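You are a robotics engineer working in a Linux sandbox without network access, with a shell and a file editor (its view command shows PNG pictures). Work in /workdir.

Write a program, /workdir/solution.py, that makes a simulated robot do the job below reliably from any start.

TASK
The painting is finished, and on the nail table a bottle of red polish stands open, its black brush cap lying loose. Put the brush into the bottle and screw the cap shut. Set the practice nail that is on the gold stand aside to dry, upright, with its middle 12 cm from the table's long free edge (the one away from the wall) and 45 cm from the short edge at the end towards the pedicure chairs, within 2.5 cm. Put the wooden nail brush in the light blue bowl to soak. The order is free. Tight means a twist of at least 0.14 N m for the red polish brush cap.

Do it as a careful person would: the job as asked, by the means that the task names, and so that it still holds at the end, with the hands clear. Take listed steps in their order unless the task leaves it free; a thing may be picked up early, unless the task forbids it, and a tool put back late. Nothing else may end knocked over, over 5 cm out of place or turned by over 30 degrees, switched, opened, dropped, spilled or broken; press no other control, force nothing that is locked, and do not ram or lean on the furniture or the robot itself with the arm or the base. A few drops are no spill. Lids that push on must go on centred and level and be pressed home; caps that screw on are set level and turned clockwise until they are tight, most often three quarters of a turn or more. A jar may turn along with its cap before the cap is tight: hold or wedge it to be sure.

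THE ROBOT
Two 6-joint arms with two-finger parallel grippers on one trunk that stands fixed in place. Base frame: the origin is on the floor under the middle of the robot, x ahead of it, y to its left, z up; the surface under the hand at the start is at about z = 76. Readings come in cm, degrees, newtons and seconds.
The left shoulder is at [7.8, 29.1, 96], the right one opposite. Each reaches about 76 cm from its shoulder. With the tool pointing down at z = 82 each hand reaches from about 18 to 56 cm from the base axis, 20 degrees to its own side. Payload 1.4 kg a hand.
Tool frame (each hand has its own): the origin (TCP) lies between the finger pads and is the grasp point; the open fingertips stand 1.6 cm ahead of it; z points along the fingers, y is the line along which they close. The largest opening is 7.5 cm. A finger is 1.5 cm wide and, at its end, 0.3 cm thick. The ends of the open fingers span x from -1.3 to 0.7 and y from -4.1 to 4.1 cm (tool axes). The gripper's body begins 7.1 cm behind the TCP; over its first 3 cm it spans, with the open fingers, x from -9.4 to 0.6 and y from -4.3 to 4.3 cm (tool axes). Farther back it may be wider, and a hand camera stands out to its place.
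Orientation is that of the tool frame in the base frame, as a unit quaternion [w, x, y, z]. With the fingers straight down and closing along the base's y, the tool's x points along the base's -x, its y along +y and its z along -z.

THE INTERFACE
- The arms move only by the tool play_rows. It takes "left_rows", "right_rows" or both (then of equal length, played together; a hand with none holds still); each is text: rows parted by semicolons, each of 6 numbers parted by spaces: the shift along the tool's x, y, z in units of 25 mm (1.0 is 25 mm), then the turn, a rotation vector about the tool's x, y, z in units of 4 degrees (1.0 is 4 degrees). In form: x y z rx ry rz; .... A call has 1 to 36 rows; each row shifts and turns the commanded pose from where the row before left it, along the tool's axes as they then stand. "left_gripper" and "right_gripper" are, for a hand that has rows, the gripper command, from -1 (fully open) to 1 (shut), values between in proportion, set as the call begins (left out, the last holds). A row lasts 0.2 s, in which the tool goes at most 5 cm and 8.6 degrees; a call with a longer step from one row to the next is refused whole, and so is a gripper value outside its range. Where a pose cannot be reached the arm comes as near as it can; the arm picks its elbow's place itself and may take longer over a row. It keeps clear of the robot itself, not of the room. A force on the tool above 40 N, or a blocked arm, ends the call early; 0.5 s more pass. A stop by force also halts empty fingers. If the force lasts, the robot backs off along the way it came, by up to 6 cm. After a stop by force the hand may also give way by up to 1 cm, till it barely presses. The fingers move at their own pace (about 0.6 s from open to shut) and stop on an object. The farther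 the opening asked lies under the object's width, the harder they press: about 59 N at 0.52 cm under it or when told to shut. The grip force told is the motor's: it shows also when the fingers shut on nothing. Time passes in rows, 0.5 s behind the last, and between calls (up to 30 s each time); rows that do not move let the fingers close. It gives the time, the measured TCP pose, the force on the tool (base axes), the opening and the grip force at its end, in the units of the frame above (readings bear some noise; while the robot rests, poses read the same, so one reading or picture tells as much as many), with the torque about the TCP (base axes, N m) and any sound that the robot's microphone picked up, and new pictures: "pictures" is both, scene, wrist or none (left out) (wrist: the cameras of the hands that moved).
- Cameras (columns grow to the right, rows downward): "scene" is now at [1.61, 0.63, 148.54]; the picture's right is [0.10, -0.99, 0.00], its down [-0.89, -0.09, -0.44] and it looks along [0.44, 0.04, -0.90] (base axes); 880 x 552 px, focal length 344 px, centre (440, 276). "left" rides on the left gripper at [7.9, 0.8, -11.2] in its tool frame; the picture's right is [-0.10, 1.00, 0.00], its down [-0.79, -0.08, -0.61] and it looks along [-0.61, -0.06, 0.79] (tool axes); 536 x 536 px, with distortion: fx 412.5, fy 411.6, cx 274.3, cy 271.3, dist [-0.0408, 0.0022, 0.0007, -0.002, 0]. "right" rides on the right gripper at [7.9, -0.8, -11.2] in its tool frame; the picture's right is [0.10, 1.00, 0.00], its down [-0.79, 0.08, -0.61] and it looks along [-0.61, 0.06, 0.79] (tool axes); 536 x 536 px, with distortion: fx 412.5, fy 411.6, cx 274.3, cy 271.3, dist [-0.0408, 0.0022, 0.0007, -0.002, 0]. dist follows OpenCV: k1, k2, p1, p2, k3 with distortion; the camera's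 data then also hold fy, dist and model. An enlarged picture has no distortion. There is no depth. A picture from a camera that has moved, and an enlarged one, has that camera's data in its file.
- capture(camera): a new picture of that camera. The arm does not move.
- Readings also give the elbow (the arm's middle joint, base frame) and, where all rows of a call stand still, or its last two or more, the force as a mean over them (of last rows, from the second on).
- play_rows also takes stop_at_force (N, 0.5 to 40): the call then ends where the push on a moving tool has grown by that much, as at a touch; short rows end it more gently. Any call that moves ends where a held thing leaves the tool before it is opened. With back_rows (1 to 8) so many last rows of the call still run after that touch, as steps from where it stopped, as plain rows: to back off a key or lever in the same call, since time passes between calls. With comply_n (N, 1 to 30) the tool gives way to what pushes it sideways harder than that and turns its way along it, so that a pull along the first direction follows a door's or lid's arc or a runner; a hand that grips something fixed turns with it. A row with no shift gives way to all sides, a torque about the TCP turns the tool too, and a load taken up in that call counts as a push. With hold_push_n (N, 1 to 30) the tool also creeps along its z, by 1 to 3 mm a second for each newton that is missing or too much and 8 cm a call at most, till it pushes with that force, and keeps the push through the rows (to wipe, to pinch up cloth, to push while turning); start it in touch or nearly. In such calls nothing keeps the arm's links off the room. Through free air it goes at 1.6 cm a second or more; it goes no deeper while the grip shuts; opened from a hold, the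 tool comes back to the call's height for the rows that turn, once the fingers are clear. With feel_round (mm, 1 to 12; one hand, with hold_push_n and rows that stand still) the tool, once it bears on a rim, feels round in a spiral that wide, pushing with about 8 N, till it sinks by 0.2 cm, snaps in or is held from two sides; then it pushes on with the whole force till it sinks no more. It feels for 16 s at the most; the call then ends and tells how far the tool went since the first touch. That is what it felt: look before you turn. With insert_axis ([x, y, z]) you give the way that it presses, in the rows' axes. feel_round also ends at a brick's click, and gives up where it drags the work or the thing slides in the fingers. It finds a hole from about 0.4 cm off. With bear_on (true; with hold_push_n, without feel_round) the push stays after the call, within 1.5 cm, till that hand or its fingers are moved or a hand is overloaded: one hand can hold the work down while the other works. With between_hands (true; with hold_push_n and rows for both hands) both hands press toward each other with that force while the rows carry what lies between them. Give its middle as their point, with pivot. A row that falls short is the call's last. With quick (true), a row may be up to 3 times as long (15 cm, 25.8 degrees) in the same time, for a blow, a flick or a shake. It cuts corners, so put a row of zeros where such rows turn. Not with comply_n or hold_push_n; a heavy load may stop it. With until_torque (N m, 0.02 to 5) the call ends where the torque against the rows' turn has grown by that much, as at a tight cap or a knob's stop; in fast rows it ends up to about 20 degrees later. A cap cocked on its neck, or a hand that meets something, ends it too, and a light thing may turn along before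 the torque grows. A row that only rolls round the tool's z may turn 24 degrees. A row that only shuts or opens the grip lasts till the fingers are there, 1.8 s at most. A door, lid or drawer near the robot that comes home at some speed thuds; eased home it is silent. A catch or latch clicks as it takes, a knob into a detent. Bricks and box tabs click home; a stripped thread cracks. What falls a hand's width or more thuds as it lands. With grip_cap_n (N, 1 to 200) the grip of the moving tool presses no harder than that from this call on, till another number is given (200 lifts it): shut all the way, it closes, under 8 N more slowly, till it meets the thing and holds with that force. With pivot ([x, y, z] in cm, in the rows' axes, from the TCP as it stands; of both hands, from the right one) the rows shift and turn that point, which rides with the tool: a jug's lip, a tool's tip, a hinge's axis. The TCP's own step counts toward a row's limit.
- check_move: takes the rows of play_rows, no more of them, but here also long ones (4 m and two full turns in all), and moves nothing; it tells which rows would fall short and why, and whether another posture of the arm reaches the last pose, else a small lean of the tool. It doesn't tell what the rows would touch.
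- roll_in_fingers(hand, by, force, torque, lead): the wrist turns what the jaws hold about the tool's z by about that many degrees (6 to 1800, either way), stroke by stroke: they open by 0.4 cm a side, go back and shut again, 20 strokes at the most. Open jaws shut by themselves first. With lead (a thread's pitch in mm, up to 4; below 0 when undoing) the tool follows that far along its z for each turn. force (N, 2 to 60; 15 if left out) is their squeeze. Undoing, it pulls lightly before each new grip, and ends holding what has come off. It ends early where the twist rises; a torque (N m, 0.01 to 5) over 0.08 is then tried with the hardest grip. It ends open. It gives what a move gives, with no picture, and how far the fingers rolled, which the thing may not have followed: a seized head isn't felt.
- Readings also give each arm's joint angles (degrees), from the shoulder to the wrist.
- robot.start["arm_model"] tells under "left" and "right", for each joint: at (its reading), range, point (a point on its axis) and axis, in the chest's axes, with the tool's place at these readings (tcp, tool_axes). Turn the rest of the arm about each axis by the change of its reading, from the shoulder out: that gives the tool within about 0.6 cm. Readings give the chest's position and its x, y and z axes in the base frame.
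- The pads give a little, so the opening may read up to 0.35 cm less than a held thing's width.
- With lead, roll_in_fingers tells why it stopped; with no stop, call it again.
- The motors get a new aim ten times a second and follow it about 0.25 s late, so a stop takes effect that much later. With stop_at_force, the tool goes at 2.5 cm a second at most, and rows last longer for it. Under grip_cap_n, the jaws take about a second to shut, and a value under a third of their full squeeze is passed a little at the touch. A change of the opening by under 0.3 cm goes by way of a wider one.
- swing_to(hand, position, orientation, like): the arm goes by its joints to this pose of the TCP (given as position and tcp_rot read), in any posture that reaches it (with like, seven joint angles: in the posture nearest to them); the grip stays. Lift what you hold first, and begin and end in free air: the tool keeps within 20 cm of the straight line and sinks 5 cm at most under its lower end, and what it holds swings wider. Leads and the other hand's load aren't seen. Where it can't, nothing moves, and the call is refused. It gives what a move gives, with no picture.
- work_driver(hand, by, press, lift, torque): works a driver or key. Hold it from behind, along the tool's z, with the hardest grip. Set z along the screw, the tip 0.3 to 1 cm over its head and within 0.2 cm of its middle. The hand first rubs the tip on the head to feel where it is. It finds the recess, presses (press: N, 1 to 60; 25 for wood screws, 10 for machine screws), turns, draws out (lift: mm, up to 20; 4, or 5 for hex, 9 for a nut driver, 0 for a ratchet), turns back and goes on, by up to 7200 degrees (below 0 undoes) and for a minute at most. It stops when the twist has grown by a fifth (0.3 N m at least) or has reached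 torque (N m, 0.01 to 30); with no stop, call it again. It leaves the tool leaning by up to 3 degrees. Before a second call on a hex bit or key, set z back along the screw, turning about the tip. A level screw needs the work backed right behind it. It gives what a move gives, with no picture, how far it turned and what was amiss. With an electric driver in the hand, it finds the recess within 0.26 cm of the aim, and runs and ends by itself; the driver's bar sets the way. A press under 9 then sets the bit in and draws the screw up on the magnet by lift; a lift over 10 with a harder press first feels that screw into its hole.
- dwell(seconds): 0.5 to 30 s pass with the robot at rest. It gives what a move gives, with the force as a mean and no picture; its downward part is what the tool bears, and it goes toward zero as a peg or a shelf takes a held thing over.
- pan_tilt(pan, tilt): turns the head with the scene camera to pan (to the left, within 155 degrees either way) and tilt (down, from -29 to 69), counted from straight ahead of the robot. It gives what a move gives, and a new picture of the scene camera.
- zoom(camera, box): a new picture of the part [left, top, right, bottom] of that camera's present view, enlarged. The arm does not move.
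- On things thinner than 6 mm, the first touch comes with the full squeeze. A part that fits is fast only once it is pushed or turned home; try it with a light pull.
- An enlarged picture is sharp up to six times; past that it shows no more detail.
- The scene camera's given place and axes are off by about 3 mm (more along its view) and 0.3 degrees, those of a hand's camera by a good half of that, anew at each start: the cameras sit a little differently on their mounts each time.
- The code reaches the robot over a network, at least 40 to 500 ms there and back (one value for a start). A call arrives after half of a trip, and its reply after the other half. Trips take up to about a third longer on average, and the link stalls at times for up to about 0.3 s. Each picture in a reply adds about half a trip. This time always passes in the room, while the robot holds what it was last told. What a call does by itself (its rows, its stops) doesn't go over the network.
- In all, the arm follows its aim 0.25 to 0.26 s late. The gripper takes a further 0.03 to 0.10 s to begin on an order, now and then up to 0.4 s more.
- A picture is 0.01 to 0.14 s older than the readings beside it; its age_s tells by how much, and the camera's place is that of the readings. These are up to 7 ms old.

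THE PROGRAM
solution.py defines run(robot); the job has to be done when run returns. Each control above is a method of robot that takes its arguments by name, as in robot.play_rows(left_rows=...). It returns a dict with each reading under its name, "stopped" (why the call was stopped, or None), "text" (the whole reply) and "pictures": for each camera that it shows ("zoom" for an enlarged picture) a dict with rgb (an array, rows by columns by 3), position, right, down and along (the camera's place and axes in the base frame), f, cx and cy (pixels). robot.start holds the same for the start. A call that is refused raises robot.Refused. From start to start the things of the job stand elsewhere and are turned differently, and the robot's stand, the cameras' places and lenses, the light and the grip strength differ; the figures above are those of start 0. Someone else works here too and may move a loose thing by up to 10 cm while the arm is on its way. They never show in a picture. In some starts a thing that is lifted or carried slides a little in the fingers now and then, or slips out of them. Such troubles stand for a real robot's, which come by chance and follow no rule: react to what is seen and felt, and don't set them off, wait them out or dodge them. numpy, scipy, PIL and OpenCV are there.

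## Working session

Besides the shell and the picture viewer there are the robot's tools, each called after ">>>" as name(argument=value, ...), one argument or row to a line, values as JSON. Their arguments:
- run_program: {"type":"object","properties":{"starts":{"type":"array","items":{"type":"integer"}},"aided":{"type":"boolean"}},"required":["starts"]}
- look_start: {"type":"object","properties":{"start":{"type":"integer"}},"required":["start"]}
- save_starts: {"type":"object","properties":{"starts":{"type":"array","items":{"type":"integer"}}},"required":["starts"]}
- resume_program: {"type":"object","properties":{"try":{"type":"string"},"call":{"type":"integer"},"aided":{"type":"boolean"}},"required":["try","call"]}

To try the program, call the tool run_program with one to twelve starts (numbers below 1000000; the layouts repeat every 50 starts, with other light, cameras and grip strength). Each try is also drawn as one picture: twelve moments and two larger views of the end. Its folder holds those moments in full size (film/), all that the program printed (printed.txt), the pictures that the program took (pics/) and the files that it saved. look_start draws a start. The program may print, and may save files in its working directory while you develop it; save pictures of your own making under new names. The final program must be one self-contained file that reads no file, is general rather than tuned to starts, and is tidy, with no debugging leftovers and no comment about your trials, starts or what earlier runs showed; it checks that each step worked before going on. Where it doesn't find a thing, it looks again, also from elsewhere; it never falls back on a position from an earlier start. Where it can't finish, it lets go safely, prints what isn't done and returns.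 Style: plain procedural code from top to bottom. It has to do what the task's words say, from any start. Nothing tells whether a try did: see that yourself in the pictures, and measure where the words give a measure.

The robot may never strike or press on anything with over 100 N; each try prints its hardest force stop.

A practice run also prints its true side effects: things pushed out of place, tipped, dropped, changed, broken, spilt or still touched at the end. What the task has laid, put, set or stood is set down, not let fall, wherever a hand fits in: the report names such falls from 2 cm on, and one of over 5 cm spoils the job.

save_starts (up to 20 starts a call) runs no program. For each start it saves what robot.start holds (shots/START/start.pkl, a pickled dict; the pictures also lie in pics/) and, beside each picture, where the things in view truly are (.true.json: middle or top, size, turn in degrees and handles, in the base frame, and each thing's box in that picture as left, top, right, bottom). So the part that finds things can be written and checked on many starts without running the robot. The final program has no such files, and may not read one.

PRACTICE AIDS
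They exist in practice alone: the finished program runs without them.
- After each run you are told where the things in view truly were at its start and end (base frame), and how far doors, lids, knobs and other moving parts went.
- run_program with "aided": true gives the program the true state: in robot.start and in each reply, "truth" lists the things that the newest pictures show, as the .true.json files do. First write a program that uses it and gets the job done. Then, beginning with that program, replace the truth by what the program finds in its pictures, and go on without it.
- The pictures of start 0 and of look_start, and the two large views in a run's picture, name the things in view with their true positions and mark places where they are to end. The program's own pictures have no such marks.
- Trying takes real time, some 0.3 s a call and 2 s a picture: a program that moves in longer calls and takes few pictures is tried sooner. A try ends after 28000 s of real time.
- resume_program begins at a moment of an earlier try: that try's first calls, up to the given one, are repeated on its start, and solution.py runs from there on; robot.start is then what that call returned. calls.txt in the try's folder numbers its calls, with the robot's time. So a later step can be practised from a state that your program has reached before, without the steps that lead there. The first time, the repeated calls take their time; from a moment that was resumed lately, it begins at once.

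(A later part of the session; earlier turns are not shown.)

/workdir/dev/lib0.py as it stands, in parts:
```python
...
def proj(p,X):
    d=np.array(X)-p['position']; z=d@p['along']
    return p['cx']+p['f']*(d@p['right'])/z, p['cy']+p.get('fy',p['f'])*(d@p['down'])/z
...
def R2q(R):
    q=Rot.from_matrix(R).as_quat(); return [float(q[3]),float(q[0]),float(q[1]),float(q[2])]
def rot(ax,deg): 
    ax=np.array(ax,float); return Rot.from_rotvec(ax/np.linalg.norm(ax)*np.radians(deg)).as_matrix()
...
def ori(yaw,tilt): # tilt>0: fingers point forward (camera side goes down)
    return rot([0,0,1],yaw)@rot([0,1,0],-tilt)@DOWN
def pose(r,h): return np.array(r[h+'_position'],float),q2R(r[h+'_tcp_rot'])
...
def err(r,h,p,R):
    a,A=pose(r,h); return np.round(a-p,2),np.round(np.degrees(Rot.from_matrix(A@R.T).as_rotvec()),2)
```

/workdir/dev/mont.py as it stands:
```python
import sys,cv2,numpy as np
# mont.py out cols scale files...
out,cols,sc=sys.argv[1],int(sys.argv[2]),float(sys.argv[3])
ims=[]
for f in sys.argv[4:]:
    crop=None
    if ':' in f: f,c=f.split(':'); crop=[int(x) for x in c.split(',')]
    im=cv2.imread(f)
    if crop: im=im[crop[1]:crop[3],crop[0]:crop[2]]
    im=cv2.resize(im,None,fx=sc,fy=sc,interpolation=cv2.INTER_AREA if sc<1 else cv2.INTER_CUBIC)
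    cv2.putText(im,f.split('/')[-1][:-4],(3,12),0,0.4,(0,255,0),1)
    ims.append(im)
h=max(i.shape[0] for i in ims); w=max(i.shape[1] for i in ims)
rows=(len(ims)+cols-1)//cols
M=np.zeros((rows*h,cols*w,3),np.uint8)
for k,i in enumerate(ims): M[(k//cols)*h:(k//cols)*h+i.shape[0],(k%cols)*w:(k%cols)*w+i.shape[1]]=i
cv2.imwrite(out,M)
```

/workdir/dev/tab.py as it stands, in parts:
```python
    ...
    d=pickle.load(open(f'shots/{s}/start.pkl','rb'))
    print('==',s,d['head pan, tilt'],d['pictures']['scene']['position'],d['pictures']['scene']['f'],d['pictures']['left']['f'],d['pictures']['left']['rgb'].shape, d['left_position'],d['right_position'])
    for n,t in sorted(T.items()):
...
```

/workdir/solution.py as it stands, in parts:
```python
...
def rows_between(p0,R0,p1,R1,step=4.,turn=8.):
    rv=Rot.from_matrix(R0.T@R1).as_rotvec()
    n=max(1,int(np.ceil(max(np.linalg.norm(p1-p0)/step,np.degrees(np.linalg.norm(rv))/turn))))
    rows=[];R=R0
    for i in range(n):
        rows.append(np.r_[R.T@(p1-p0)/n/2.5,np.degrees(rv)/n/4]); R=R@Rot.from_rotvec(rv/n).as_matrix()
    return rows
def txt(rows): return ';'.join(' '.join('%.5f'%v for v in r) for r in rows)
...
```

```bash
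cd /workdir; head -48 runs/006_start0/printed.txt | cut -c1-420 | sed 's/array//g'; ls runs/006_start0/pics | grep png; python3 dev/mont.py /tmp/m.png 2 0.8 runs/006_start0/pics/*_zoom.png
```

```text
swing (([-0.23, -0.05,  0.1 ]), ([-0.23,  0.  ,  0.  ]))
zero (([-0.19, -0.14,  0.08]), ([-0.23, -0.11, -0.11])) 5.0
zero (([-0.18, -0.14,  0.08]), ([-0.23, -0.11, -0.11])) 5.9
zero (([-0.18, -0.14,  0.08]), ([-0.23, -0.11, -0.11])) 6.8
time_s: 6.8
left_position: [22.15, 48.23, 100.91]
left_tcp_rot: [-0.001, 0.0, 1.0, 0.004]
left_contact_force: [1.7, 0.5, 1.4]
left_mean force: [2.36, 1.23, 0.48]
left_ft_torque: [0.05, 0.01, 0.04]
left_grip_width: 7.53
left_grasp_force: 0.0
left_joint angles: [-41.3, 0.7, 0.0, 97.3, 81.9, 90.4, -41.3]
left_elbow: [7.75, 31.48, 122.29]
right_position: [37.82, -12.14, 95.08]
right_tcp_rot: [0.001, 0.001, 1.0, -0.002]
right_contact_force: [-4.9, -2.6, -1.3]
right_mean force: [-4.13, -1.91, -1.53]
right_ft_torque: [-0.03, 0.03, -0.04]
right_grip_width: 7.51
right_grasp_force: 0.0
right_joint angles: [26.3, 30.0, 0.0, 73.2, 76.8, 90.2, 26.5]
right_elbow: [19.46, -23.53, 119.02]
right joints allow a turn about the tool's z of: [90.0, -150.0]
chest position: [-0.0, 0.0, 96.0]
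chest axes: [[1.0, 0.0, 0.0], [0.0, 1.0, 0.0], [0.0, 0.0, 1.0]]
head pan, tilt: [0.0, 54.9]
dict_keys(['stopped', 'text', 'time_s', 'left_position', 'left_tcp_rot', 'left_contact_force', 'left_mean force', 'left_ft_torque', 'left_grip_width', 'left_grasp_force', 'left_joint angles', 'left_elbow', 'right_position', 'right_tcp_rot', 'right_contact_force', 'right_mean force', 'right_ft_torque', 'right_grip_width', 'right_grasp_force', 'right_joint angles', 'right_elbow', "right joints allow a turn about the to
{'stopped': None, 'text': 'right hand would fall short: row 2 (row 2: joint 4 at its end (1 is at the shoulder); short by 41.8 cm and 0.0 degrees; no clear posture reaches the last pose from here)', 'right hand would fall short': 'row 2 (row 2: joint 4 at its end (1 is at the shoulder); short by 41.8 cm and 0.0 degrees; no clear posture reaches the last pose from here)', 'truth': [{'name': 'red polish', 'centre': [37
(0, 0, -0.1) [37.9, -12.1, 95.07] (([-0.1 , -0.1 ,  0.17]), ([-0.11, -0.34, -0.11])) [-1.0, -0.4, 1.1] [26.4, 29.9, 0.0, 73.3, 76.6, 90.2, 26.5]
(0, 0, -0.1) [37.9, -12.1, 95.06] (([-0.1 , -0.1 ,  0.26]), ([-0.11, -0.34, -0.11])) [-0.4, -0.9, 0.2] [26.4, 29.9, 0.0, 73.3, 76.6, 90.2, 26.5]
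(0, 0, -0.1) [37.99, -12.13, 95.04] (([-0.01, -0.13,  0.34]), ([ 0.  , -0.34, -0.23])) [-5.2, -2.8, -0.9] [26.2, 30.0, 0.0, 73.3, 76.5, 90.2, 26.5]
(0, 0, -0.1) [37.98, -12.08, 95.03] (([-0.02, -0.08,  0.43]), ([-0.11, -0.46, -0.11])) [-2.2, -1.2, 0.0] [26.3, 30.0, 0.0, 73.3, 76.4, 90.2, 26.5]
(0, 0, -0.1) [38.06, -12.04, 94.99] (([ 0.06, -0.04,  0.49]), ([ 0.  , -0.57, -0.23])) [0.5, 0.6, 0.8] [26.3, 30.0, 0.0, 73.4, 76.2, 90.2, 26.4]
(0, 0, 0.1) [38.05, -12.04, 94.99] (([ 0.05, -0.04,  0.39]), ([ 0.  , -0.57, -0.23])) [-0.1, 0.1, 1.8] [26.3, 30.0, 0.0, 73.4, 76.2, 90.2, 26.4]
(0, 0, 0.1) [38.05, -12.04, 94.99] (([ 0.05, -0.04,  0.29]), ([ 0.  , -0.57, -0.23])) [-1.4, -0.8, 0.1] [26.3, 30.0, 0.0, 73.4, 76.2, 90.2, 26.4]
(0, 0, 0.1) [37.97, -12.08, 94.96] (([-0.03, -0.08,  0.16]), ([-0.11, -0.34, -0.11])) [-3.5, -1.6, -0.5] [26.3, 30.1, 0.0, 73.3, 76.4, 90.2, 26.4]
(0, 0, 0.1) [37.94, -12.11, 94.98] (([-0.06, -0.11,  0.08]), ([-0.11, -0.23, -0.23])) [-6.1, -2.5, -2.6] [26.3, 30.1, 0.0, 73.3, 76.5, 90.2, 26.5]
(0, 0, 0.1) [37.95, -12.11, 94.98] (([-0.05, -0.11, -0.02]), ([-0.11, -0.34, -0.23])) [-5.1, -1.6, -1.2] [26.3, 30.1, 0.0, 73.3, 76.5, 90.2, 26.4]
(0, 0.1, 0) [38.04, -12.01, 95.13] (([ 0.04, -0.11,  0.13]), ([-0.11, -0.34, -0.11])) [-4.9, -2.1, -1.1] [26.4, 30.3, 0.0, 72.6, 76.9, 90.2, 26.5]
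(0, 0.1, 0) [38.02, -11.96, 95.09] (([ 0.02, -0.16,  0.09]), ([-0.11, -0.34,  0.  ])) [-4.2, -2.9, -1.2] [26.4, 30.4, 0.0, 72.6, 76.9, 90.2, 26.5]
(0, 0.1, 0) [38.0, -11.95, 95.09] (([ 0.  , -0.25,  0.09]), ([-0.11, -0.34,  0.  ])) [-2.8, -1.5, -0.8] [26.5, 30.3, 0.0, 72.6, 76.9, 90.2, 26.5]
(0, 0.1, 0) [38.03, -11.9, 95.12] (([ 0.03, -0.3 ,  0.12]), ([-0.11, -0.34,  0.  ])) [-4.8, -2.4, -1.6] [26.5, 30.5, 0.0, 72.3, 77.0, 90.2, 26.5]
(0, 0.1, 0) [37.99, -11.74, 95.14] (([-0.01, -0.24,  0.14]), ([-0.11, -0.34,  0.  ])) [-4.9, -2.6, -1.4] [26.7, 30.5, 0.0, 72.2, 77.1, 90.2, 26.7]
(0, 0.1, 0) [37.99, -11.73, 95.15] (([-0.01, -0.33,  0.15]), ([-0.11, -0.34,  0.  ])) [-4.1, -3.0, -1.9] [26.7, 30.5, 0.0, 72.2, 77.1, 90.2, 26.7]
(0, -0.1, 0) [37.99, -11.73, 95.15] (([-0.01, -0.23,  0.15]), ([-0.11, -0.34,  0.  ])) [-2.0, -2.1, -0.8] [26.7, 30.5, 0.0, 72.2, 77.0, 90.2, 26.7]
(0, -0.1, 0) [37.99, -11.74, 95.14] (([-0.01, -0.14,  0.14]), ([-0.11, -0.34,  0.  ])) [-5.6, -3.9, -2.7] [26.7, 30.5, 0.0, 72.2, 77.1, 90.2, 26.7]
(0, -0.1, 0) [38.04, -11.82, 95.14] (([ 0.04, -0.12,  0.14]), ([-0.11, -0.34, -0.11])) [1.3, 2.2, 1.1] [26.6, 30.5, 0.0, 72.2, 77.0, 90.2, 26.7]
000_left.png
000_right.png
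000_scene.png
002_scene.png
049_right.png
049_scene.png
050_zoom.png
052_right.png
052_scene.png
053_zoom.png
055_right.png
055_scene.png
056_zoom.png
058_right.png
058_scene.png
059_zoom.png
```

View /tmp/m.png

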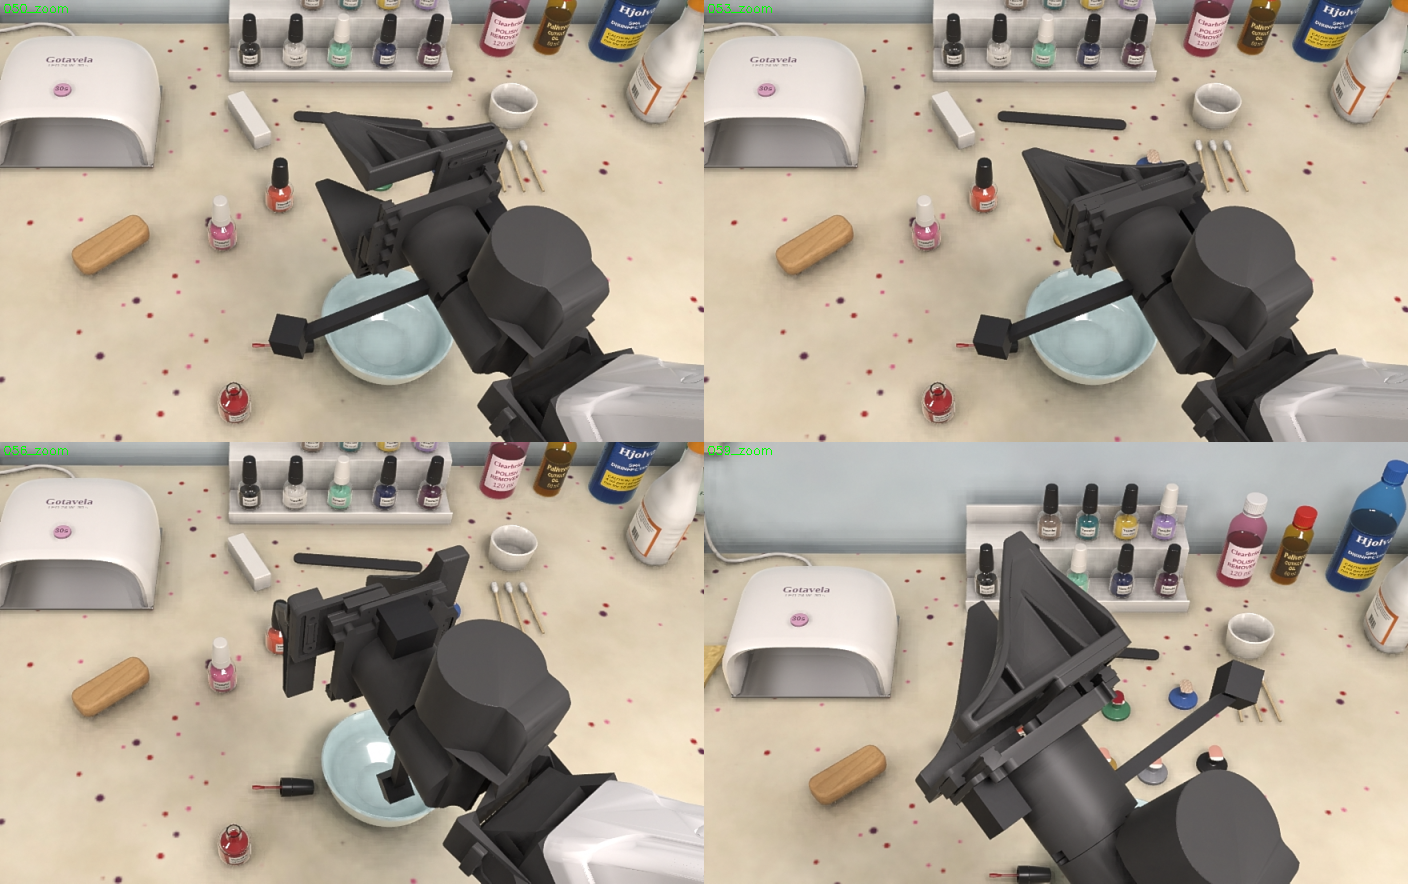

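```bash
cd /workdir; cat > /tmp/a.py <<'E'
exec(open('dev/lib0.py').read())
out=pickle.load(open('runs/006_start0/out.pkl','rb'))
ims=[]
for k,y in((4,0.0),(8,None)):
    r,z=out[k],out[k+1]['pictures']['zoom']
    p,R=pose(r,'right')
    if y is None: y=3.9*np.sign((z['position']-p)@R[:,1])
    s=24
    X,Z=np.meshgrid(np.arange(-15,13,1/s),np.arange(4,-24,-1/s))
    P=p+X[...,None]*R[:,0]+Z[...,None]*R[:,2]+y*R[:,1]
    u,v=proj(z,P)
    print(R.T@(z['position']-p))
    im=cv2.remap(z['rgb'][...,::-1],u.astype('f4'),v.astype('f4'),1)
    im=(255*(im/255.)**0.6).astype('u1')
    for x in range(-14,13,2): cv2.line(im,(int((x+15)*s),0),(int((x+15)*s),2000),(0,255,0) if x else (0,0,255),1); cv2.putText(im,str(x),(int((x+15)*s),10),0,.4,(0,0,0))
    for x in range(-22,4,2): cv2.line(im,(0,int((4-x)*s)),(2000,int((4-x)*s)),(0,255,0) if x else (0,0,255),1); cv2.putText(im,str(x),(0,int((4-x)*s)),0,.4,(0,0,0))
    ims.append(im)
cv2.imwrite('/tmp/m.png',np.hstack(ims))
E
python3 /tmp/a.py; python3 dev/mont.py /tmp/m2.png 2 1 runs/006_start0/pics/052_right.png runs/006_start0/pics/055_right.png
```

```text
[ 19.00242739  44.61679769 -37.87035803]
[-24.3386703  -39.37402226 -13.67748877]
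```

View /tmp/m.png

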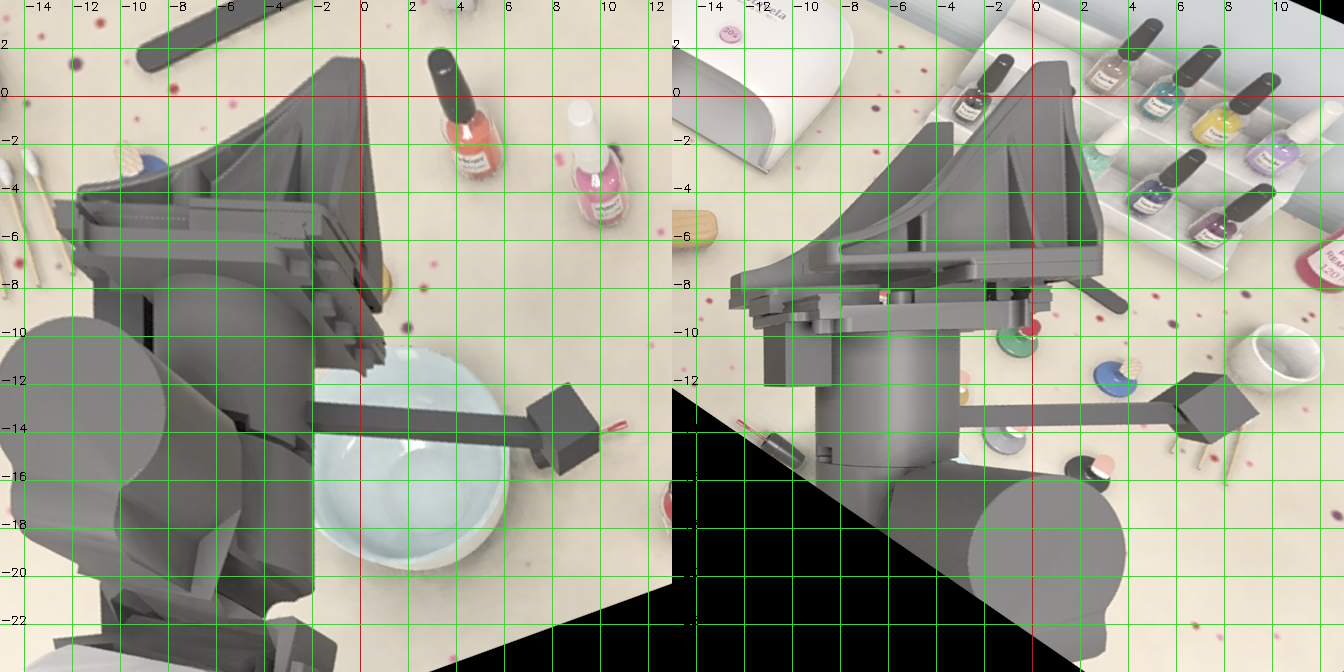

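View /tmp/m2.png

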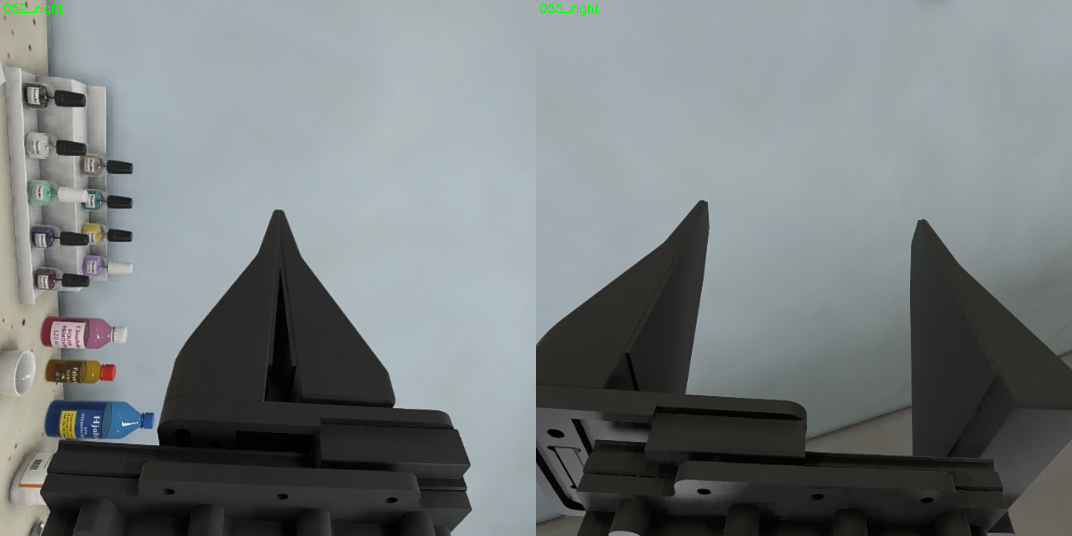

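```bash
cd /workdir; python3 dev/mont.py /tmp/m.png 2 0.85 shots/{19,20,11,34}/pics/000_scene.png; python3 -c "
import pickle
for s in (19,20,11,4):
    d=pickle.load(open(f'shots/{s}/start.pkl','rb')); print(s,[d[k] for k in ('left_tcp_rot','right_tcp_rot','left_joint angles','right_joint angles')])"
```

```text
19 [[0.001, 0.0, 1.0, 0.004], [0.002, 0.0, 1.0, -0.003], [-0.2, 4.0, 0.0, 94.2, 81.6, 90.4, -0.3], [-59.0, 1.1, 0.0, 97.3, 81.2, 90.0, -59.0]]
20 [[0.003, 0.002, 1.0, 0.003], [-0.007, -0.002, 1.0, -0.001], [-0.2, 26.8, 0.0, 93.2, 59.7, 90.3, -0.4], [-0.2, 26.4, 0.0, 92.1, 62.4, 90.1, -0.4]]
11 [[-0.001, -0.002, 1.0, 0.004], [-0.002, 0.0, 1.0, 0.003], [-42.8, 3.7, 0.0, 94.7, 81.3, 90.4, -42.6], [44.2, 17.8, 0.0, 77.6, 84.5, 89.6, 44.2]]
4 [[-0.002, -0.002, 1.0, 0.004], [0.003, -0.002, 1.0, 0.001], [-40.6, 4.0, 0.0, 94.7, 81.1, 90.5, -40.4], [43.4, 15.8, 0.0, 80.2, 83.7, 90.1, 43.2]]
```

View /tmp/m.png

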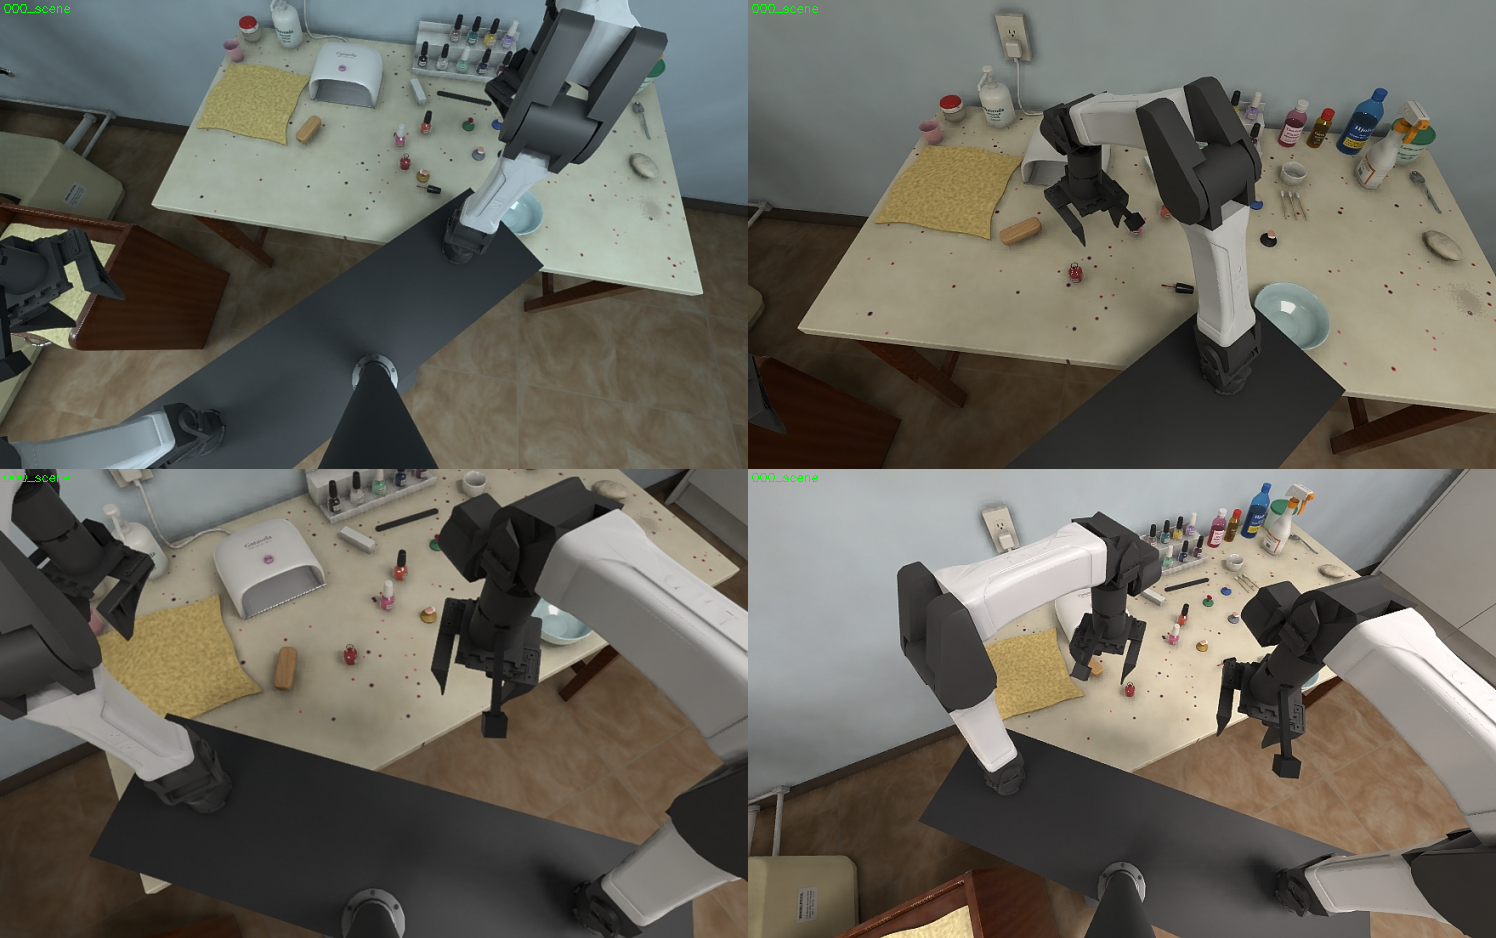

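```bash
cd /workdir; cat >> dev/lib0.py <<'E'
def fk(m,q):
    T=np.eye(4); pts=[];axs=[]
    for a,p,q0,qq in zip(m['axis'],m['point'],m['at'],q):
        a=np.array(a);p=np.array(p)
        if not a.any(): continue
        pts.append(T[:3,:3]@p+T[:3,3]+[0,0,96]); axs.append(T[:3,:3]@a)
        E=np.eye(4);E[:3,:3]=rot(a,qq-q0);E[:3,3]=p-E[:3,:3]@p; T=T@E
    return T[:3,:3]@m['tcp']+T[:3,3]+[0,0,96], T[:3,:3]@np.array(m['tool_axes']).T,np.array(pts),np.array(axs)
def ik(h,p,R):
    s=1 if h=='left' else -1
    p=np.asarray(p,float);R=np.asarray(R)
    x,z=R[...,0],R[...,2]
    W=p-16.64*z-4.41*x-[6,30*s,96]
    az=np.arctan2(W[...,1],W[...,0]); e=np.stack([np.cos(az),np.sin(az),0*az],-1); n=np.stack([-np.sin(az),np.cos(az),0*az],-1)
    pit=np.arctan2((z*e).sum(-1),z[...,2])%(2*np.pi); side=np.arcsin((z*n).sum(-1))
    r=np.hypot(W[...,0],W[...,1])-2-7.4*np.sin(pit); hh=W[...,2]-7.4*np.cos(pit)
    d=np.hypot(r,hh); a,b=26.4,25.22
    j2=np.arctan2(r,hh)-np.arccos(np.clip((a*a+d*d-b*b)/(2*a*d),-1,1)); j3=np.pi-np.arccos(np.clip((a*a+b*b-d*d)/(2*a*b),-1,1))+np.radians(13.76)
    ax5=-np.cos(pit)[...,None]*e+np.sin(pit)[...,None]*np.array([0,0,1.])
    j6=np.arctan2((np.cross(-ax5,x)*z).sum(-1),(-ax5*x).sum(-1))
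    return np.degrees(np.stack([-s*az,j2,j3,pit-j2-j3,np.pi/2+s*side,-s*j6],-1)),d
E
cat dev/lib0.py > solution.py; cat >> solution.py <<'E'
def park(robot,psi):
    for hand,s in(('left',1),('right',-1)):
        a=psi+s*90
        robot.swing_to(hand=hand,position=[6+25*np.cos(np.radians(a)),s*30+25*np.sin(np.radians(a)),102],orientation=R2q(ori(a,5)))
def run(robot):
    out={}
    T={t['name']:t for t in robot.start['truth']}
    park(robot,0)
    r=robot.pan_tilt(pan=0,tilt=55);  out['first']=r
    psi=T['nail table']['yaw']
    if abs(psi)>15: park(robot,psi)
    out['wide']=[robot.pan_tilt(pan=psi+d,tilt=52) for d in(-45,45)]
    c=np.array(T['nail table']['top']); Rt=rot([0,0,1],psi)
    m=c+Rt@[-15,0,0]
    r=robot.pan_tilt(pan=float(np.degrees(np.arctan2(m[1],m[0]))),tilt=55); out['work']=r
    p=r['pictures']['scene']
    u,v=proj(p,np.array([c+Rt@[x,y,0] for x in(-38,15) for y in(-50,50)]))
    u0,u1,v0,v1=max(0,u.min()),min(880,u.max()),max(0,v.min()),min(552,v.max())
    w=880*p['f']/1100;h=w*552/880
    out['tiles']=[]
    for a in np.linspace(u0,u1-w,int(np.ceil((u1-u0)/w*1.05))):
        for b in np.linspace(v0,max(v0,v1-h),int(np.ceil((v1-v0)/h))):
            out['tiles'].append(robot.zoom(camera='scene',box=[int(a),int(b),int(a+w),int(b+h)]))
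    for r in out['tiles']: T.update({t['name']:t for t in r['truth']})
    out['close']={}
    for n in('red polish','red polish brush cap','practice nail on the gold stand'):
        u,v=proj(p,T[n]['centre'])
        out['close'][n]=robot.zoom(camera='scene',box=[int(u-73),int(v-46),int(u+73),int(v+46)])
    out['T']=T
    pickle.dump(out,open('survey.pkl','wb'))
E
cat > /tmp/a.py <<'E'
exec(open('dev/lib0.py').read())
out=pickle.load(open('runs/006_start0/out.pkl','rb'))
for r in out[:1]+out[1:2]+out[2::2]:
  for h in('left','right'):
    p,R=pose(r,h); P,RR,_,_=fk(out[0]['arm_model'][h],r[h+'_joint angles'])
    print(h,np.round(ik(h,p,R)[0],1),r[h+'_joint angles'],err(r,h,P,RR))
E
python3 /tmp/a.py
```

```text
left [26.7  8.3 89.4 82.2 89.4 26.6] [26.7, 8.2, 0.0, 89.4, 82.1, 89.5, 26.6] (array([-0.04,  0.  , -0.03]), array([ 0.01,  0.16, -0.02]))
right [42.3 13.7 82.9 83.6 90.4 42. ] [42.3, 13.6, 0.0, 83.1, 83.5, 90.4, 42.1] (array([0.02, 0.03, 0.01]), array([-0.03,  0.01,  0.14]))
left [-41.3   0.7  97.2  81.9  90.5 -41.3] [-41.3, 0.7, 0.0, 97.3, 81.9, 90.4, -41.3] (array([-0.01,  0.05, -0.  ]), array([ 0.09,  0.05, -0.01]))
right [42.4 13.7 83.  83.5 90.5 42. ] [42.3, 13.6, 0.0, 83.1, 83.5, 90.4, 42.1] (array([0.02, 0.03, 0.01]), array([-0.03, -0.1 ,  0.14]))
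left [-41.4   0.6  97.4  81.9  90.3 -41.4] [-41.4, 0.6, 0.0, 97.4, 81.9, 90.3, -41.3] (array([-0.01,  0.01,  0.01]), array([ 0.05, -0.  , -0.11]))
right [ 31.1   2.7 144.  -57.1 101.2  89.6] [31.2, 2.7, 0.0, 143.9, -57.0, 101.3, 89.6] (array([ 0.  , -0.03, -0.03]), array([ 0.02, -0.01,  0.03]))
left [-41.4   0.6  97.4  81.9  90.3 -41.4] [-41.4, 0.6, 0.0, 97.4, 81.9, 90.3, -41.3] (array([-0.01,  0.01,  0.01]), array([ 0.05, -0.  , -0.11]))
right [ 31.1   2.7 144.1 -57.1 101.3  89.6] [31.1, 2.7, 0.0, 144.0, -57.0, 101.2, 89.6] (array([-0.02,  0.01,  0.01]), array([ 0.01, -0.05, -0.02]))
left [-41.4   0.6  97.4  81.9  90.3 -41.4] [-41.4, 0.6, 0.0, 97.4, 81.9, 90.3, -41.3] (array([-0.01,  0.01,  0.01]), array([ 0.05, -0.  , -0.11]))
right [ 39.4  -1.8 136.8 -44.8 109.2   0.2] [39.3, -1.8, 0.0, 136.7, -44.8, 109.1, 0.3] (array([-0.02,  0.03, -0.05]), array([-0.09,  0.01,  0.01]))
left [-41.4   0.6  97.4  81.9  90.3 -41.4] [-41.4, 0.5, 0.0, 97.4, 81.9, 90.3, -41.3] (array([-0.01,  0.  , -0.03]), array([-0.02,  0.07, -0.11]))
right [ 50.4   1.  134.3 -69.8  99.6 -93.8] [50.4, 1.0, 0.0, 134.3, -69.8, 99.5, -93.9] (array([ 0.  , -0.01,  0.02]), array([ 0.1 ,  0.01, -0.02]))
```

>>> run_program(
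  starts=[1,2,11,19],
  aided=true,
)

```text
start 1: the program ran to its end; ended at 12 s after 13 calls; force stops 0; side effects: none; picture: runs/007_start1/film.png
truly, at the start (base frame, cm): red polish middle [62.4, 10.9, 78.4], turned -159.0 degrees; practice nail on the gold stand middle [58.3, -10.1, 77.3], turned 89.0 degrees; nail table top [70.5, -7.5, 76.0], turned 0.0 degrees; nail brush middle [69.9, 18.5, 77.7], turned -20.0 degrees; soak bowl middle [51.5, -28.6, 78.8], turned 16.0 degrees; red polish brush cap middle [50.3, -10.1, 77.1], turned 0.0 degrees; pink polish brush cap middle [65.0, 0.0, 80.2], turned -90.0 degrees
truly, at the end (base frame, cm): red polish middle [62.4, 10.9, 78.4], turned -159.0 degrees; practice nail on the gold stand middle [58.3, -10.1, 77.3], turned 89.0 degrees; nail table top [70.5, -7.5, 76.0], turned 0.0 degrees; nail brush middle [69.9, 18.5, 77.7], turned -20.0 degrees; soak bowl middle [51.5, -28.6, 78.8], turned 16.0 degrees

start 2: the program ran to its end; ended at 12 s after 13 calls; force stops 0; side effects: none; picture: runs/007_start2/film.png
truly, at the start (base frame, cm): red polish middle [49.2, 1.9, 78.4], turned 147.0 degrees; practice nail on the gold stand middle [61.5, -0.4, 77.3], turned -43.0 degrees; nail table top [60.5, -7.5, 76.0], turned 0.0 degrees; nail brush middle [57.7, 14.5, 77.7], turned -51.0 degrees; soak bowl middle [40.8, -26.8, 78.8], turned 148.0 degrees; red polish brush cap middle [40.3, -10.1, 77.1], turned 0.0 degrees; pink polish brush cap middle [55.0, 0.0, 80.2], turned -90.0 degrees; pink polish middle [55.0, 0.0, 78.4], turned -90.0 degrees; coral polish brush cap middle [61.0, -7.0, 80.2], turned -70.0 degrees; coral polish middle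 [61.0, -7.0, 78.4], turned -70.0 degrees; practice nail on the black stand middle [55.9, -31.0, 77.3], turned 0.0 degrees
truly, at the end (base frame, cm): red polish middle [49.2, 1.9, 78.4], turned 147.0 degrees; practice nail on the gold stand middle [61.5, -0.4, 77.3], turned -43.0 degrees; nail table top [60.5, -7.5, 76.0], turned 0.0 degrees; nail brush middle [57.7, 14.5, 77.7], turned -51.0 degrees; soak bowl middle [40.8, -26.8, 78.8], turned 148.0 degrees

start 11: the program ran to its end; ended at 18 s after 15 calls; force stops 0; side effects: none; picture: runs/007_start11/film.png
truly, at the start (base frame, cm): red polish middle [40.7, 17.9, 78.4], turned -7.0 degrees; practice nail on the gold stand middle [56.1, 4.4, 77.3], turned 132.0 degrees; nail table top [65.8, 12.7, 76.0], turned 45.0 degrees; nail brush middle [33.7, 29.5, 77.7], turned 12.0 degrees; soak bowl middle [60.9, -22.9, 78.8], turned -10.0 degrees; yellow hand towel middle [28.7, 54.4, 76.3], its own corners [[28.3, 32.9, 76.3], [48.7, 52.5, 76.3], [29.5, 73.9, 76.3], [9.1, 54.3, 76.3]], 100% lying open; lotion cup middle [32.5, 74.9, 78.5], turned 45.0 degrees; nail lamp key middle [53.7, 39.6, 85.9], slid to -0.0 (shut 0.0, open 0.2); massage lotion pump middle [51.0, 70.8, 91.6], slid to -0.0 (shut 0.0, open 1.3); red polish brush cap middle [53.3, -3.4, 77.1], turned 45.0 degrees; nail lamp middle [56.6, 42.4, 80.8], turned 45.0 degrees; pink polish brush cap middle [56.6, 14.1, 80.2], turned -45.0 degrees; massage lotion bottle middle [52.0, 71.8, 82.1], turned -45.0 degrees; pink polish middle [56.6, 14.1, 78.4], turned -45.0 degrees; nail lamp plug middle [60.4, 70.2, 96.0], turned -45.0 degrees; kitchen timer middle [41.7, 81.3, 77.7], turned -45.0 degrees
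truly, at the end (base frame, cm): red polish middle [40.7, 17.9, 78.4], turned -7.0 degrees; practice nail on the gold stand middle [56.1, 4.4, 77.3], turned 132.0 degrees; nail table top [65.8, 12.7, 76.0], turned 45.0 degrees; nail brush middle [33.7, 29.5, 77.7], turned 12.0 degrees; soak bowl middle [60.9, -22.9, 78.8], turned -10.0 degrees
truly, parts that move: nail lamp key slides from 0 (shut) to 2 (open) mm: -0 at the start, -0 to -0 on the way, -0 at the end; massage lotion pump slides from 0 (shut) to 13 (open) mm: -0 at the start, -0 to -0 on the way, -0 at the end

start 19: the program ran to its end; ended at 14 s after 15 calls; force stops 0; side effects: none; picture: runs/007_start19/film.png
truly, at the start (base frame, cm): red polish middle [35.2, -38.7, 78.4], turned -43.0 degrees; practice nail on the gold stand middle [29.3, -40.9, 77.3], turned -150.0 degrees; nail table top [41.0, -51.6, 76.0], turned -45.0 degrees; nail brush middle [60.7, -22.1, 77.7], turned -66.0 degrees; soak bowl middle [6.2, -51.1, 78.8], turned 43.0 degrees; practice nail on the grey stand middle [25.6, -58.8, 77.3], turned -45.0 degrees; practice nail on the black stand middle [21.2, -65.0, 77.3], turned -45.0 degrees; red polish brush cap middle [24.9, -39.1, 77.1], turned -45.0 degrees; coral polish brush cap middle [41.7, -51.6, 80.2], turned -115.0 degrees; practice nail on the green stand middle [35.4, -63.6, 77.3], turned -45.0 degrees; practice nail on the blue stand middle [30.4, -71.4, 77.3], turned -45.0 degrees; pink polish brush cap middle [42.4, -42.4, 80.2], turned -135.0 degrees; coral polish middle [41.7, -51.6, 78.4], turned -115.0 degrees; cotton swab middle [25.8, -76.7, 76.3], turned -45.0 degrees; pink polish middle [42.4, -42.4, 78.4], turned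 -135.0 degrees; cotton swab middle [24.3, -78.2, 76.3], turned -41.0 degrees
truly, at the end (base frame, cm): red polish middle [35.2, -38.7, 78.4], turned -43.0 degrees; practice nail on the gold stand middle [29.3, -40.9, 77.3], turned -150.0 degrees; nail table top [41.0, -51.6, 76.0], turned -45.0 degrees; nail brush middle [60.7, -22.1, 77.7], turned -66.0 degrees; soak bowl middle [6.2, -51.1, 78.8], turned 43.0 degrees; red polish brush cap middle [24.9, -39.1, 77.1], turned -45.0 degrees; practice nail on the black stand middle [21.2, -65.0, 77.3], turned -45.0 degrees
```

```bash
cd /workdir; ls runs/007_start11/pics runs/007_start19/pics | grep png | tr '\n' ' '; python3 dev/mont.py /tmp/m.png 2 0.85 runs/007_start11/pics/00{3,7}_scene.png runs/007_start19/pics/008_scene.png runs/007_start2/pics/013_zoom.png; df -h /workdir | tail -1; du -sh runs
```

```text
000_left.png 000_right.png 000_scene.png 003_scene.png 006_scene.png 007_scene.png 008_scene.png 009_zoom.png 010_zoom.png 011_zoom.png 012_zoom.png 013_zoom.png 014_zoom.png 015_zoom.png 000_left.png 000_right.png 000_scene.png 003_scene.png 006_scene.png 007_scene.png 008_scene.png 009_zoom.png 010_zoom.png 011_zoom.png 012_zoom.png 013_zoom.png 014_zoom.png 015_zoom.png /dev/vda        252G  1.7G   80G   3% /
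169M	runs
```

View /tmp/m.png

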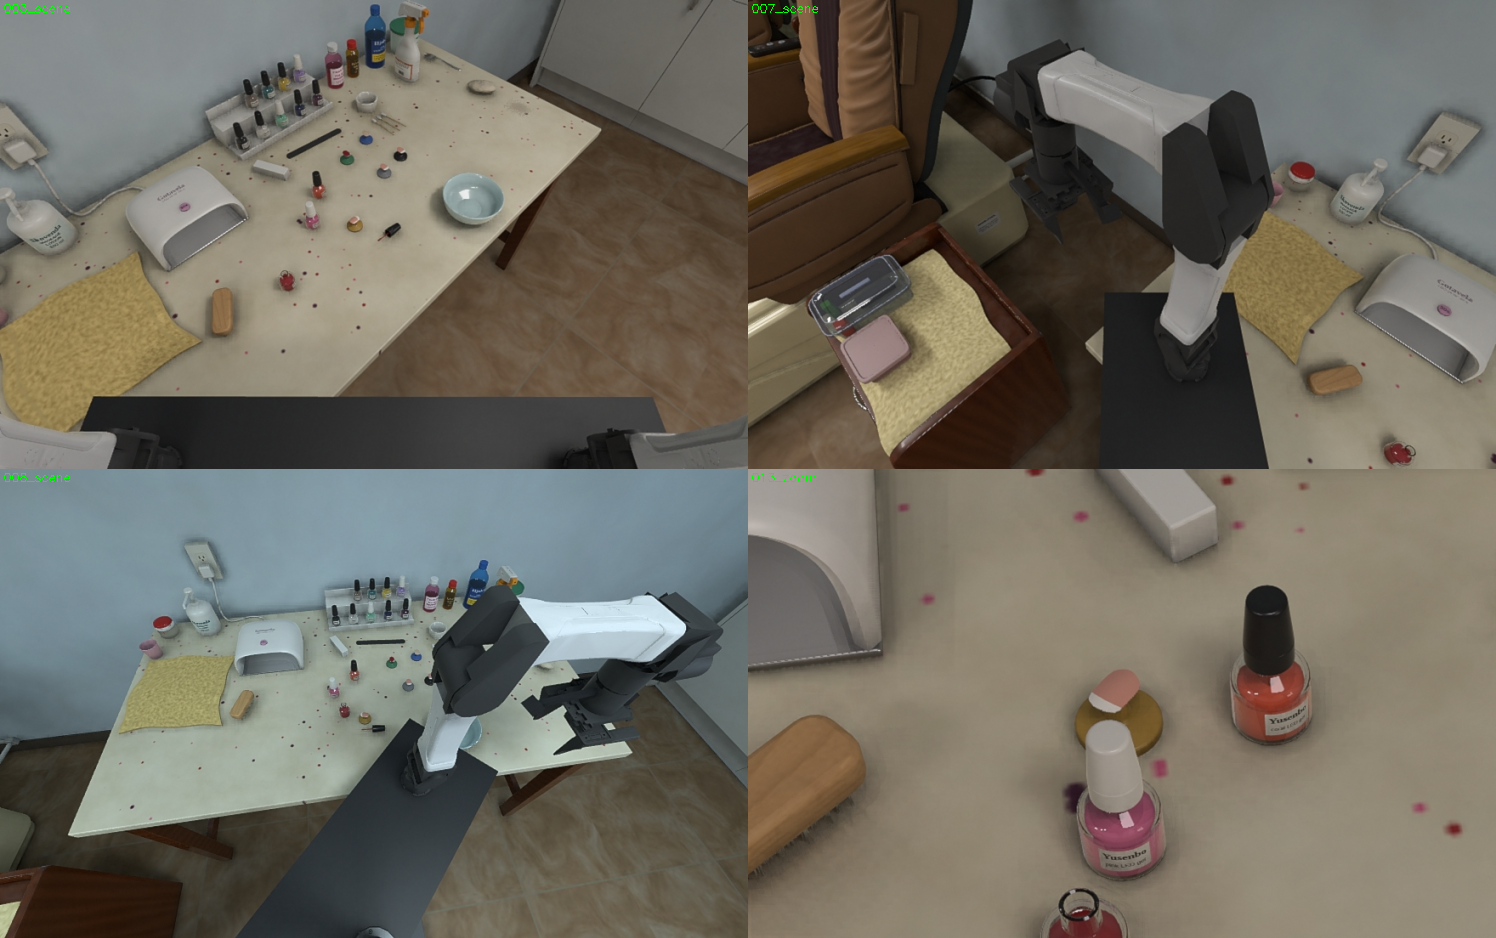

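```bash
cd /workdir; cp solution.py dev/survey_prog.py; sed -e 's/^def run(robot):/def survey(robot):/' dev/survey_prog.py > solution.py; cat >> solution.py <<'E'
def ok(h,p,R):
    q,d=ik(h,p,R)
    return d<51 and -85<q[3]<85 and 10<q[4]<170 and abs(q[5])<113 and q[2]<165
def run(robot):
    survey(robot)
    rng=np.random.default_rng(1)
    out=[]
    for h,s in(('right',-1),('left',1)):
        p,R=np.array([36,s*10,98.]),ori(0,5)
        robot.swing_to(hand=h,position=list(p),orientation=R2q(R))
        n=0
        while n<24:
            p1=np.array([rng.uniform(36,58),s*rng.uniform(-12,25),rng.uniform(89,99)]);R1=ori(-s*30+rng.uniform(-100,100),rng.uniform(-35,45))
            sl=Rot.from_matrix(R.T@R1).as_rotvec()
            if not all(ok(h,p+t*(p1-p),R@Rot.from_rotvec(sl*t).as_matrix()) for t in np.linspace(0,1,20)): continue
            c=p1+R1@[7.9,0,-11.2];a=R1@[-.61,0,.79]; g=c+a*(76-c[2])/a[2]
            if not(a[2]<-.3 and 38<g[0]<85 and -50<g[1]<30): continue
            r=robot.play_rows(**{h+'_rows':txt(rows_between(p,R,p1,R1)+[np.zeros(6)])},pictures='wrist'); p,R=p1,R1
            out.append((h,p,R,r)); n+=1
            if n%4==0:
                for sg in(1,-1):
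                    p2=p+sg*np.array([1,1.5,1.5]);R2=R@rot([1,1,1],sg*14)
                    r=robot.play_rows(**{h+'_rows':txt(rows_between(p,R,p2,R2)+rows_between(p2,R2,p,R)+[np.zeros(6)])},pictures='wrist'); out.append((h,p,R,r))
        a=s*90
        robot.swing_to(hand=h,position=[6,s*55,102],orientation=R2q(ori(a,5)))
    pickle.dump((robot.start,out),open('cal.pkl','wb'))
E
```

```text
(no output)
```

>>> run_program(
  starts=[0,3,4,5],
  aided=true,
)

```text
start 0: the program ran to its end; ended at 198 s after 89 calls; force stops 0; side effects: none; picture: runs/008_start0/film.png
truly, at the start (base frame, cm): red polish middle [37.4, 3.0, 78.4], turned -71.0 degrees; practice nail on the gold stand middle [60.5, -12.4, 77.3], turned 7.0 degrees; nail table top [65.5, -2.5, 76.0], turned 0.0 degrees; nail brush middle [57.6, 18.0, 77.7], turned 130.0 degrees; soak bowl middle [45.2, -13.1, 78.8], turned -115.0 degrees; red polish brush cap middle [44.6, -2.1, 77.1], turned 3.0 degrees; pink polish brush cap middle [60.0, 5.0, 80.2], turned -90.0 degrees; pink polish middle [60.0, 5.0, 78.4], turned -90.0 degrees; practice nail on the grey stand middle [59.7, -18.5, 77.3], turned 0.0 degrees; coral polish brush cap middle [66.0, -2.0, 80.2], turned -70.0 degrees
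truly, at the end (base frame, cm): red polish middle [37.4, 3.0, 78.4], turned -71.0 degrees; practice nail on the gold stand middle [60.5, -12.4, 77.3], turned 7.0 degrees; nail table top [65.5, -2.5, 76.0], turned 0.0 degrees; nail brush middle [57.6, 18.0, 77.7], turned 130.0 degrees; soak bowl middle [45.2, -13.1, 78.8], turned -115.0 degrees
truly, parts that move: nail lamp key slides from 0 (shut) to 2 (open) mm: -0 at the start, -0 to -0 on the way, -0 at the end

start 3: the program ran to its end; ended at 217 s after 89 calls; force stops 0; side effects: none; picture: runs/008_start3/film.png
truly, at the start (base frame, cm): red polish middle [64.9, 0.7, 78.4], turned -19.0 degrees; practice nail on the gold stand middle [61.5, -23.1, 77.3], turned 98.0 degrees; nail table top [70.5, -12.5, 76.0], turned 0.0 degrees; nail brush middle [68.1, 12.7, 77.7], turned -91.0 degrees; soak bowl middle [47.7, -38.1, 78.8], turned 21.0 degrees; red polish brush cap middle [50.3, -15.1, 77.1], turned 0.0 degrees; pink polish brush cap middle [65.0, -5.0, 80.2], turned -90.0 degrees; pink polish middle [65.0, -5.0, 78.4], turned -90.0 degrees
truly, at the end (base frame, cm): red polish middle [64.9, 0.7, 78.4], turned -19.0 degrees; practice nail on the gold stand middle [61.5, -23.1, 77.3], turned 98.0 degrees; nail table top [70.5, -12.5, 76.0], turned 0.0 degrees; nail brush middle [68.1, 12.7, 77.7], turned -91.0 degrees; soak bowl middle [47.7, -38.1, 78.8], turned 21.0 degrees
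truly, parts that move: nail lamp key slides from 0 (shut) to 2 (open) mm: -0 at the start, -0 to -0 on the way, -0 at the end

start 4: the program ran to its end; ended at 192 s after 89 calls; force stops 0; side effects: none; picture: runs/008_start4/film.png
truly, at the start (base frame, cm): red polish middle [47.0, 18.9, 78.4], turned -62.0 degrees; practice nail on the gold stand middle [55.1, -4.6, 77.3], turned 89.0 degrees; nail table top [65.5, -7.5, 76.0], turned 0.0 degrees; nail brush middle [59.3, 26.5, 77.7], turned 113.0 degrees; soak bowl middle [43.1, -23.0, 78.8], turned 28.0 degrees; red polish brush cap middle [45.3, -10.1, 77.1], turned 0.0 degrees; pink polish brush cap middle [60.0, 0.0, 80.2], turned -90.0 degrees; pink polish middle [60.0, 0.0, 78.4], turned -90.0 degrees; coral polish brush cap middle [66.0, -7.0, 80.2], turned -70.0 degrees; practice nail on the grey stand middle [59.7, -23.5, 77.3], turned 0.0 degrees
truly, at the end (base frame, cm): red polish middle [47.0, 18.9, 78.4], turned -62.0 degrees; practice nail on the gold stand middle [55.1, -4.6, 77.3], turned 89.0 degrees; nail table top [65.5, -7.5, 76.0], turned 0.0 degrees; nail brush middle [59.3, 26.5, 77.7], turned 113.0 degrees; soak bowl middle [43.1, -23.0, 78.8], turned 28.0 degrees
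truly, parts that move: nail lamp key slides from 0 (shut) to 2 (open) mm: -0 at the start, -0 to -0 on the way, -0 at the end

start 5: the program ran to its end; ended at 196 s after 89 calls; force stops 0; side effects: none; picture: runs/008_start5/film.png
truly, at the start (base frame, cm): red polish middle [54.9, 0.3, 78.4], turned 145.0 degrees; practice nail on the gold stand middle [52.3, -15.5, 77.3], turned -108.0 degrees; nail table top [70.5, -7.5, 76.0], turned 0.0 degrees; nail brush middle [65.8, 21.5, 77.7], turned 166.0 degrees; soak bowl middle [39.7, -22.6, 78.8], turned -80.0 degrees; red polish brush cap middle [50.3, -10.1, 77.1], turned 0.0 degrees; pink polish brush cap middle [65.0, 0.0, 80.2], turned -90.0 degrees
truly, at the end (base frame, cm): red polish middle [54.9, 0.3, 78.4], turned 145.0 degrees; practice nail on the gold stand middle [52.3, -15.5, 77.3], turned -108.0 degrees; nail table top [70.5, -7.5, 76.0], turned 0.0 degrees; nail brush middle [65.8, 21.5, 77.7], turned 166.0 degrees; soak bowl middle [39.7, -22.6, 78.8], turned -80.0 degrees
truly, parts that move: nail lamp key slides from 0 (shut) to 2 (open) mm: -0 at the start, -0 to -0 on the way, -0 at the end
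```

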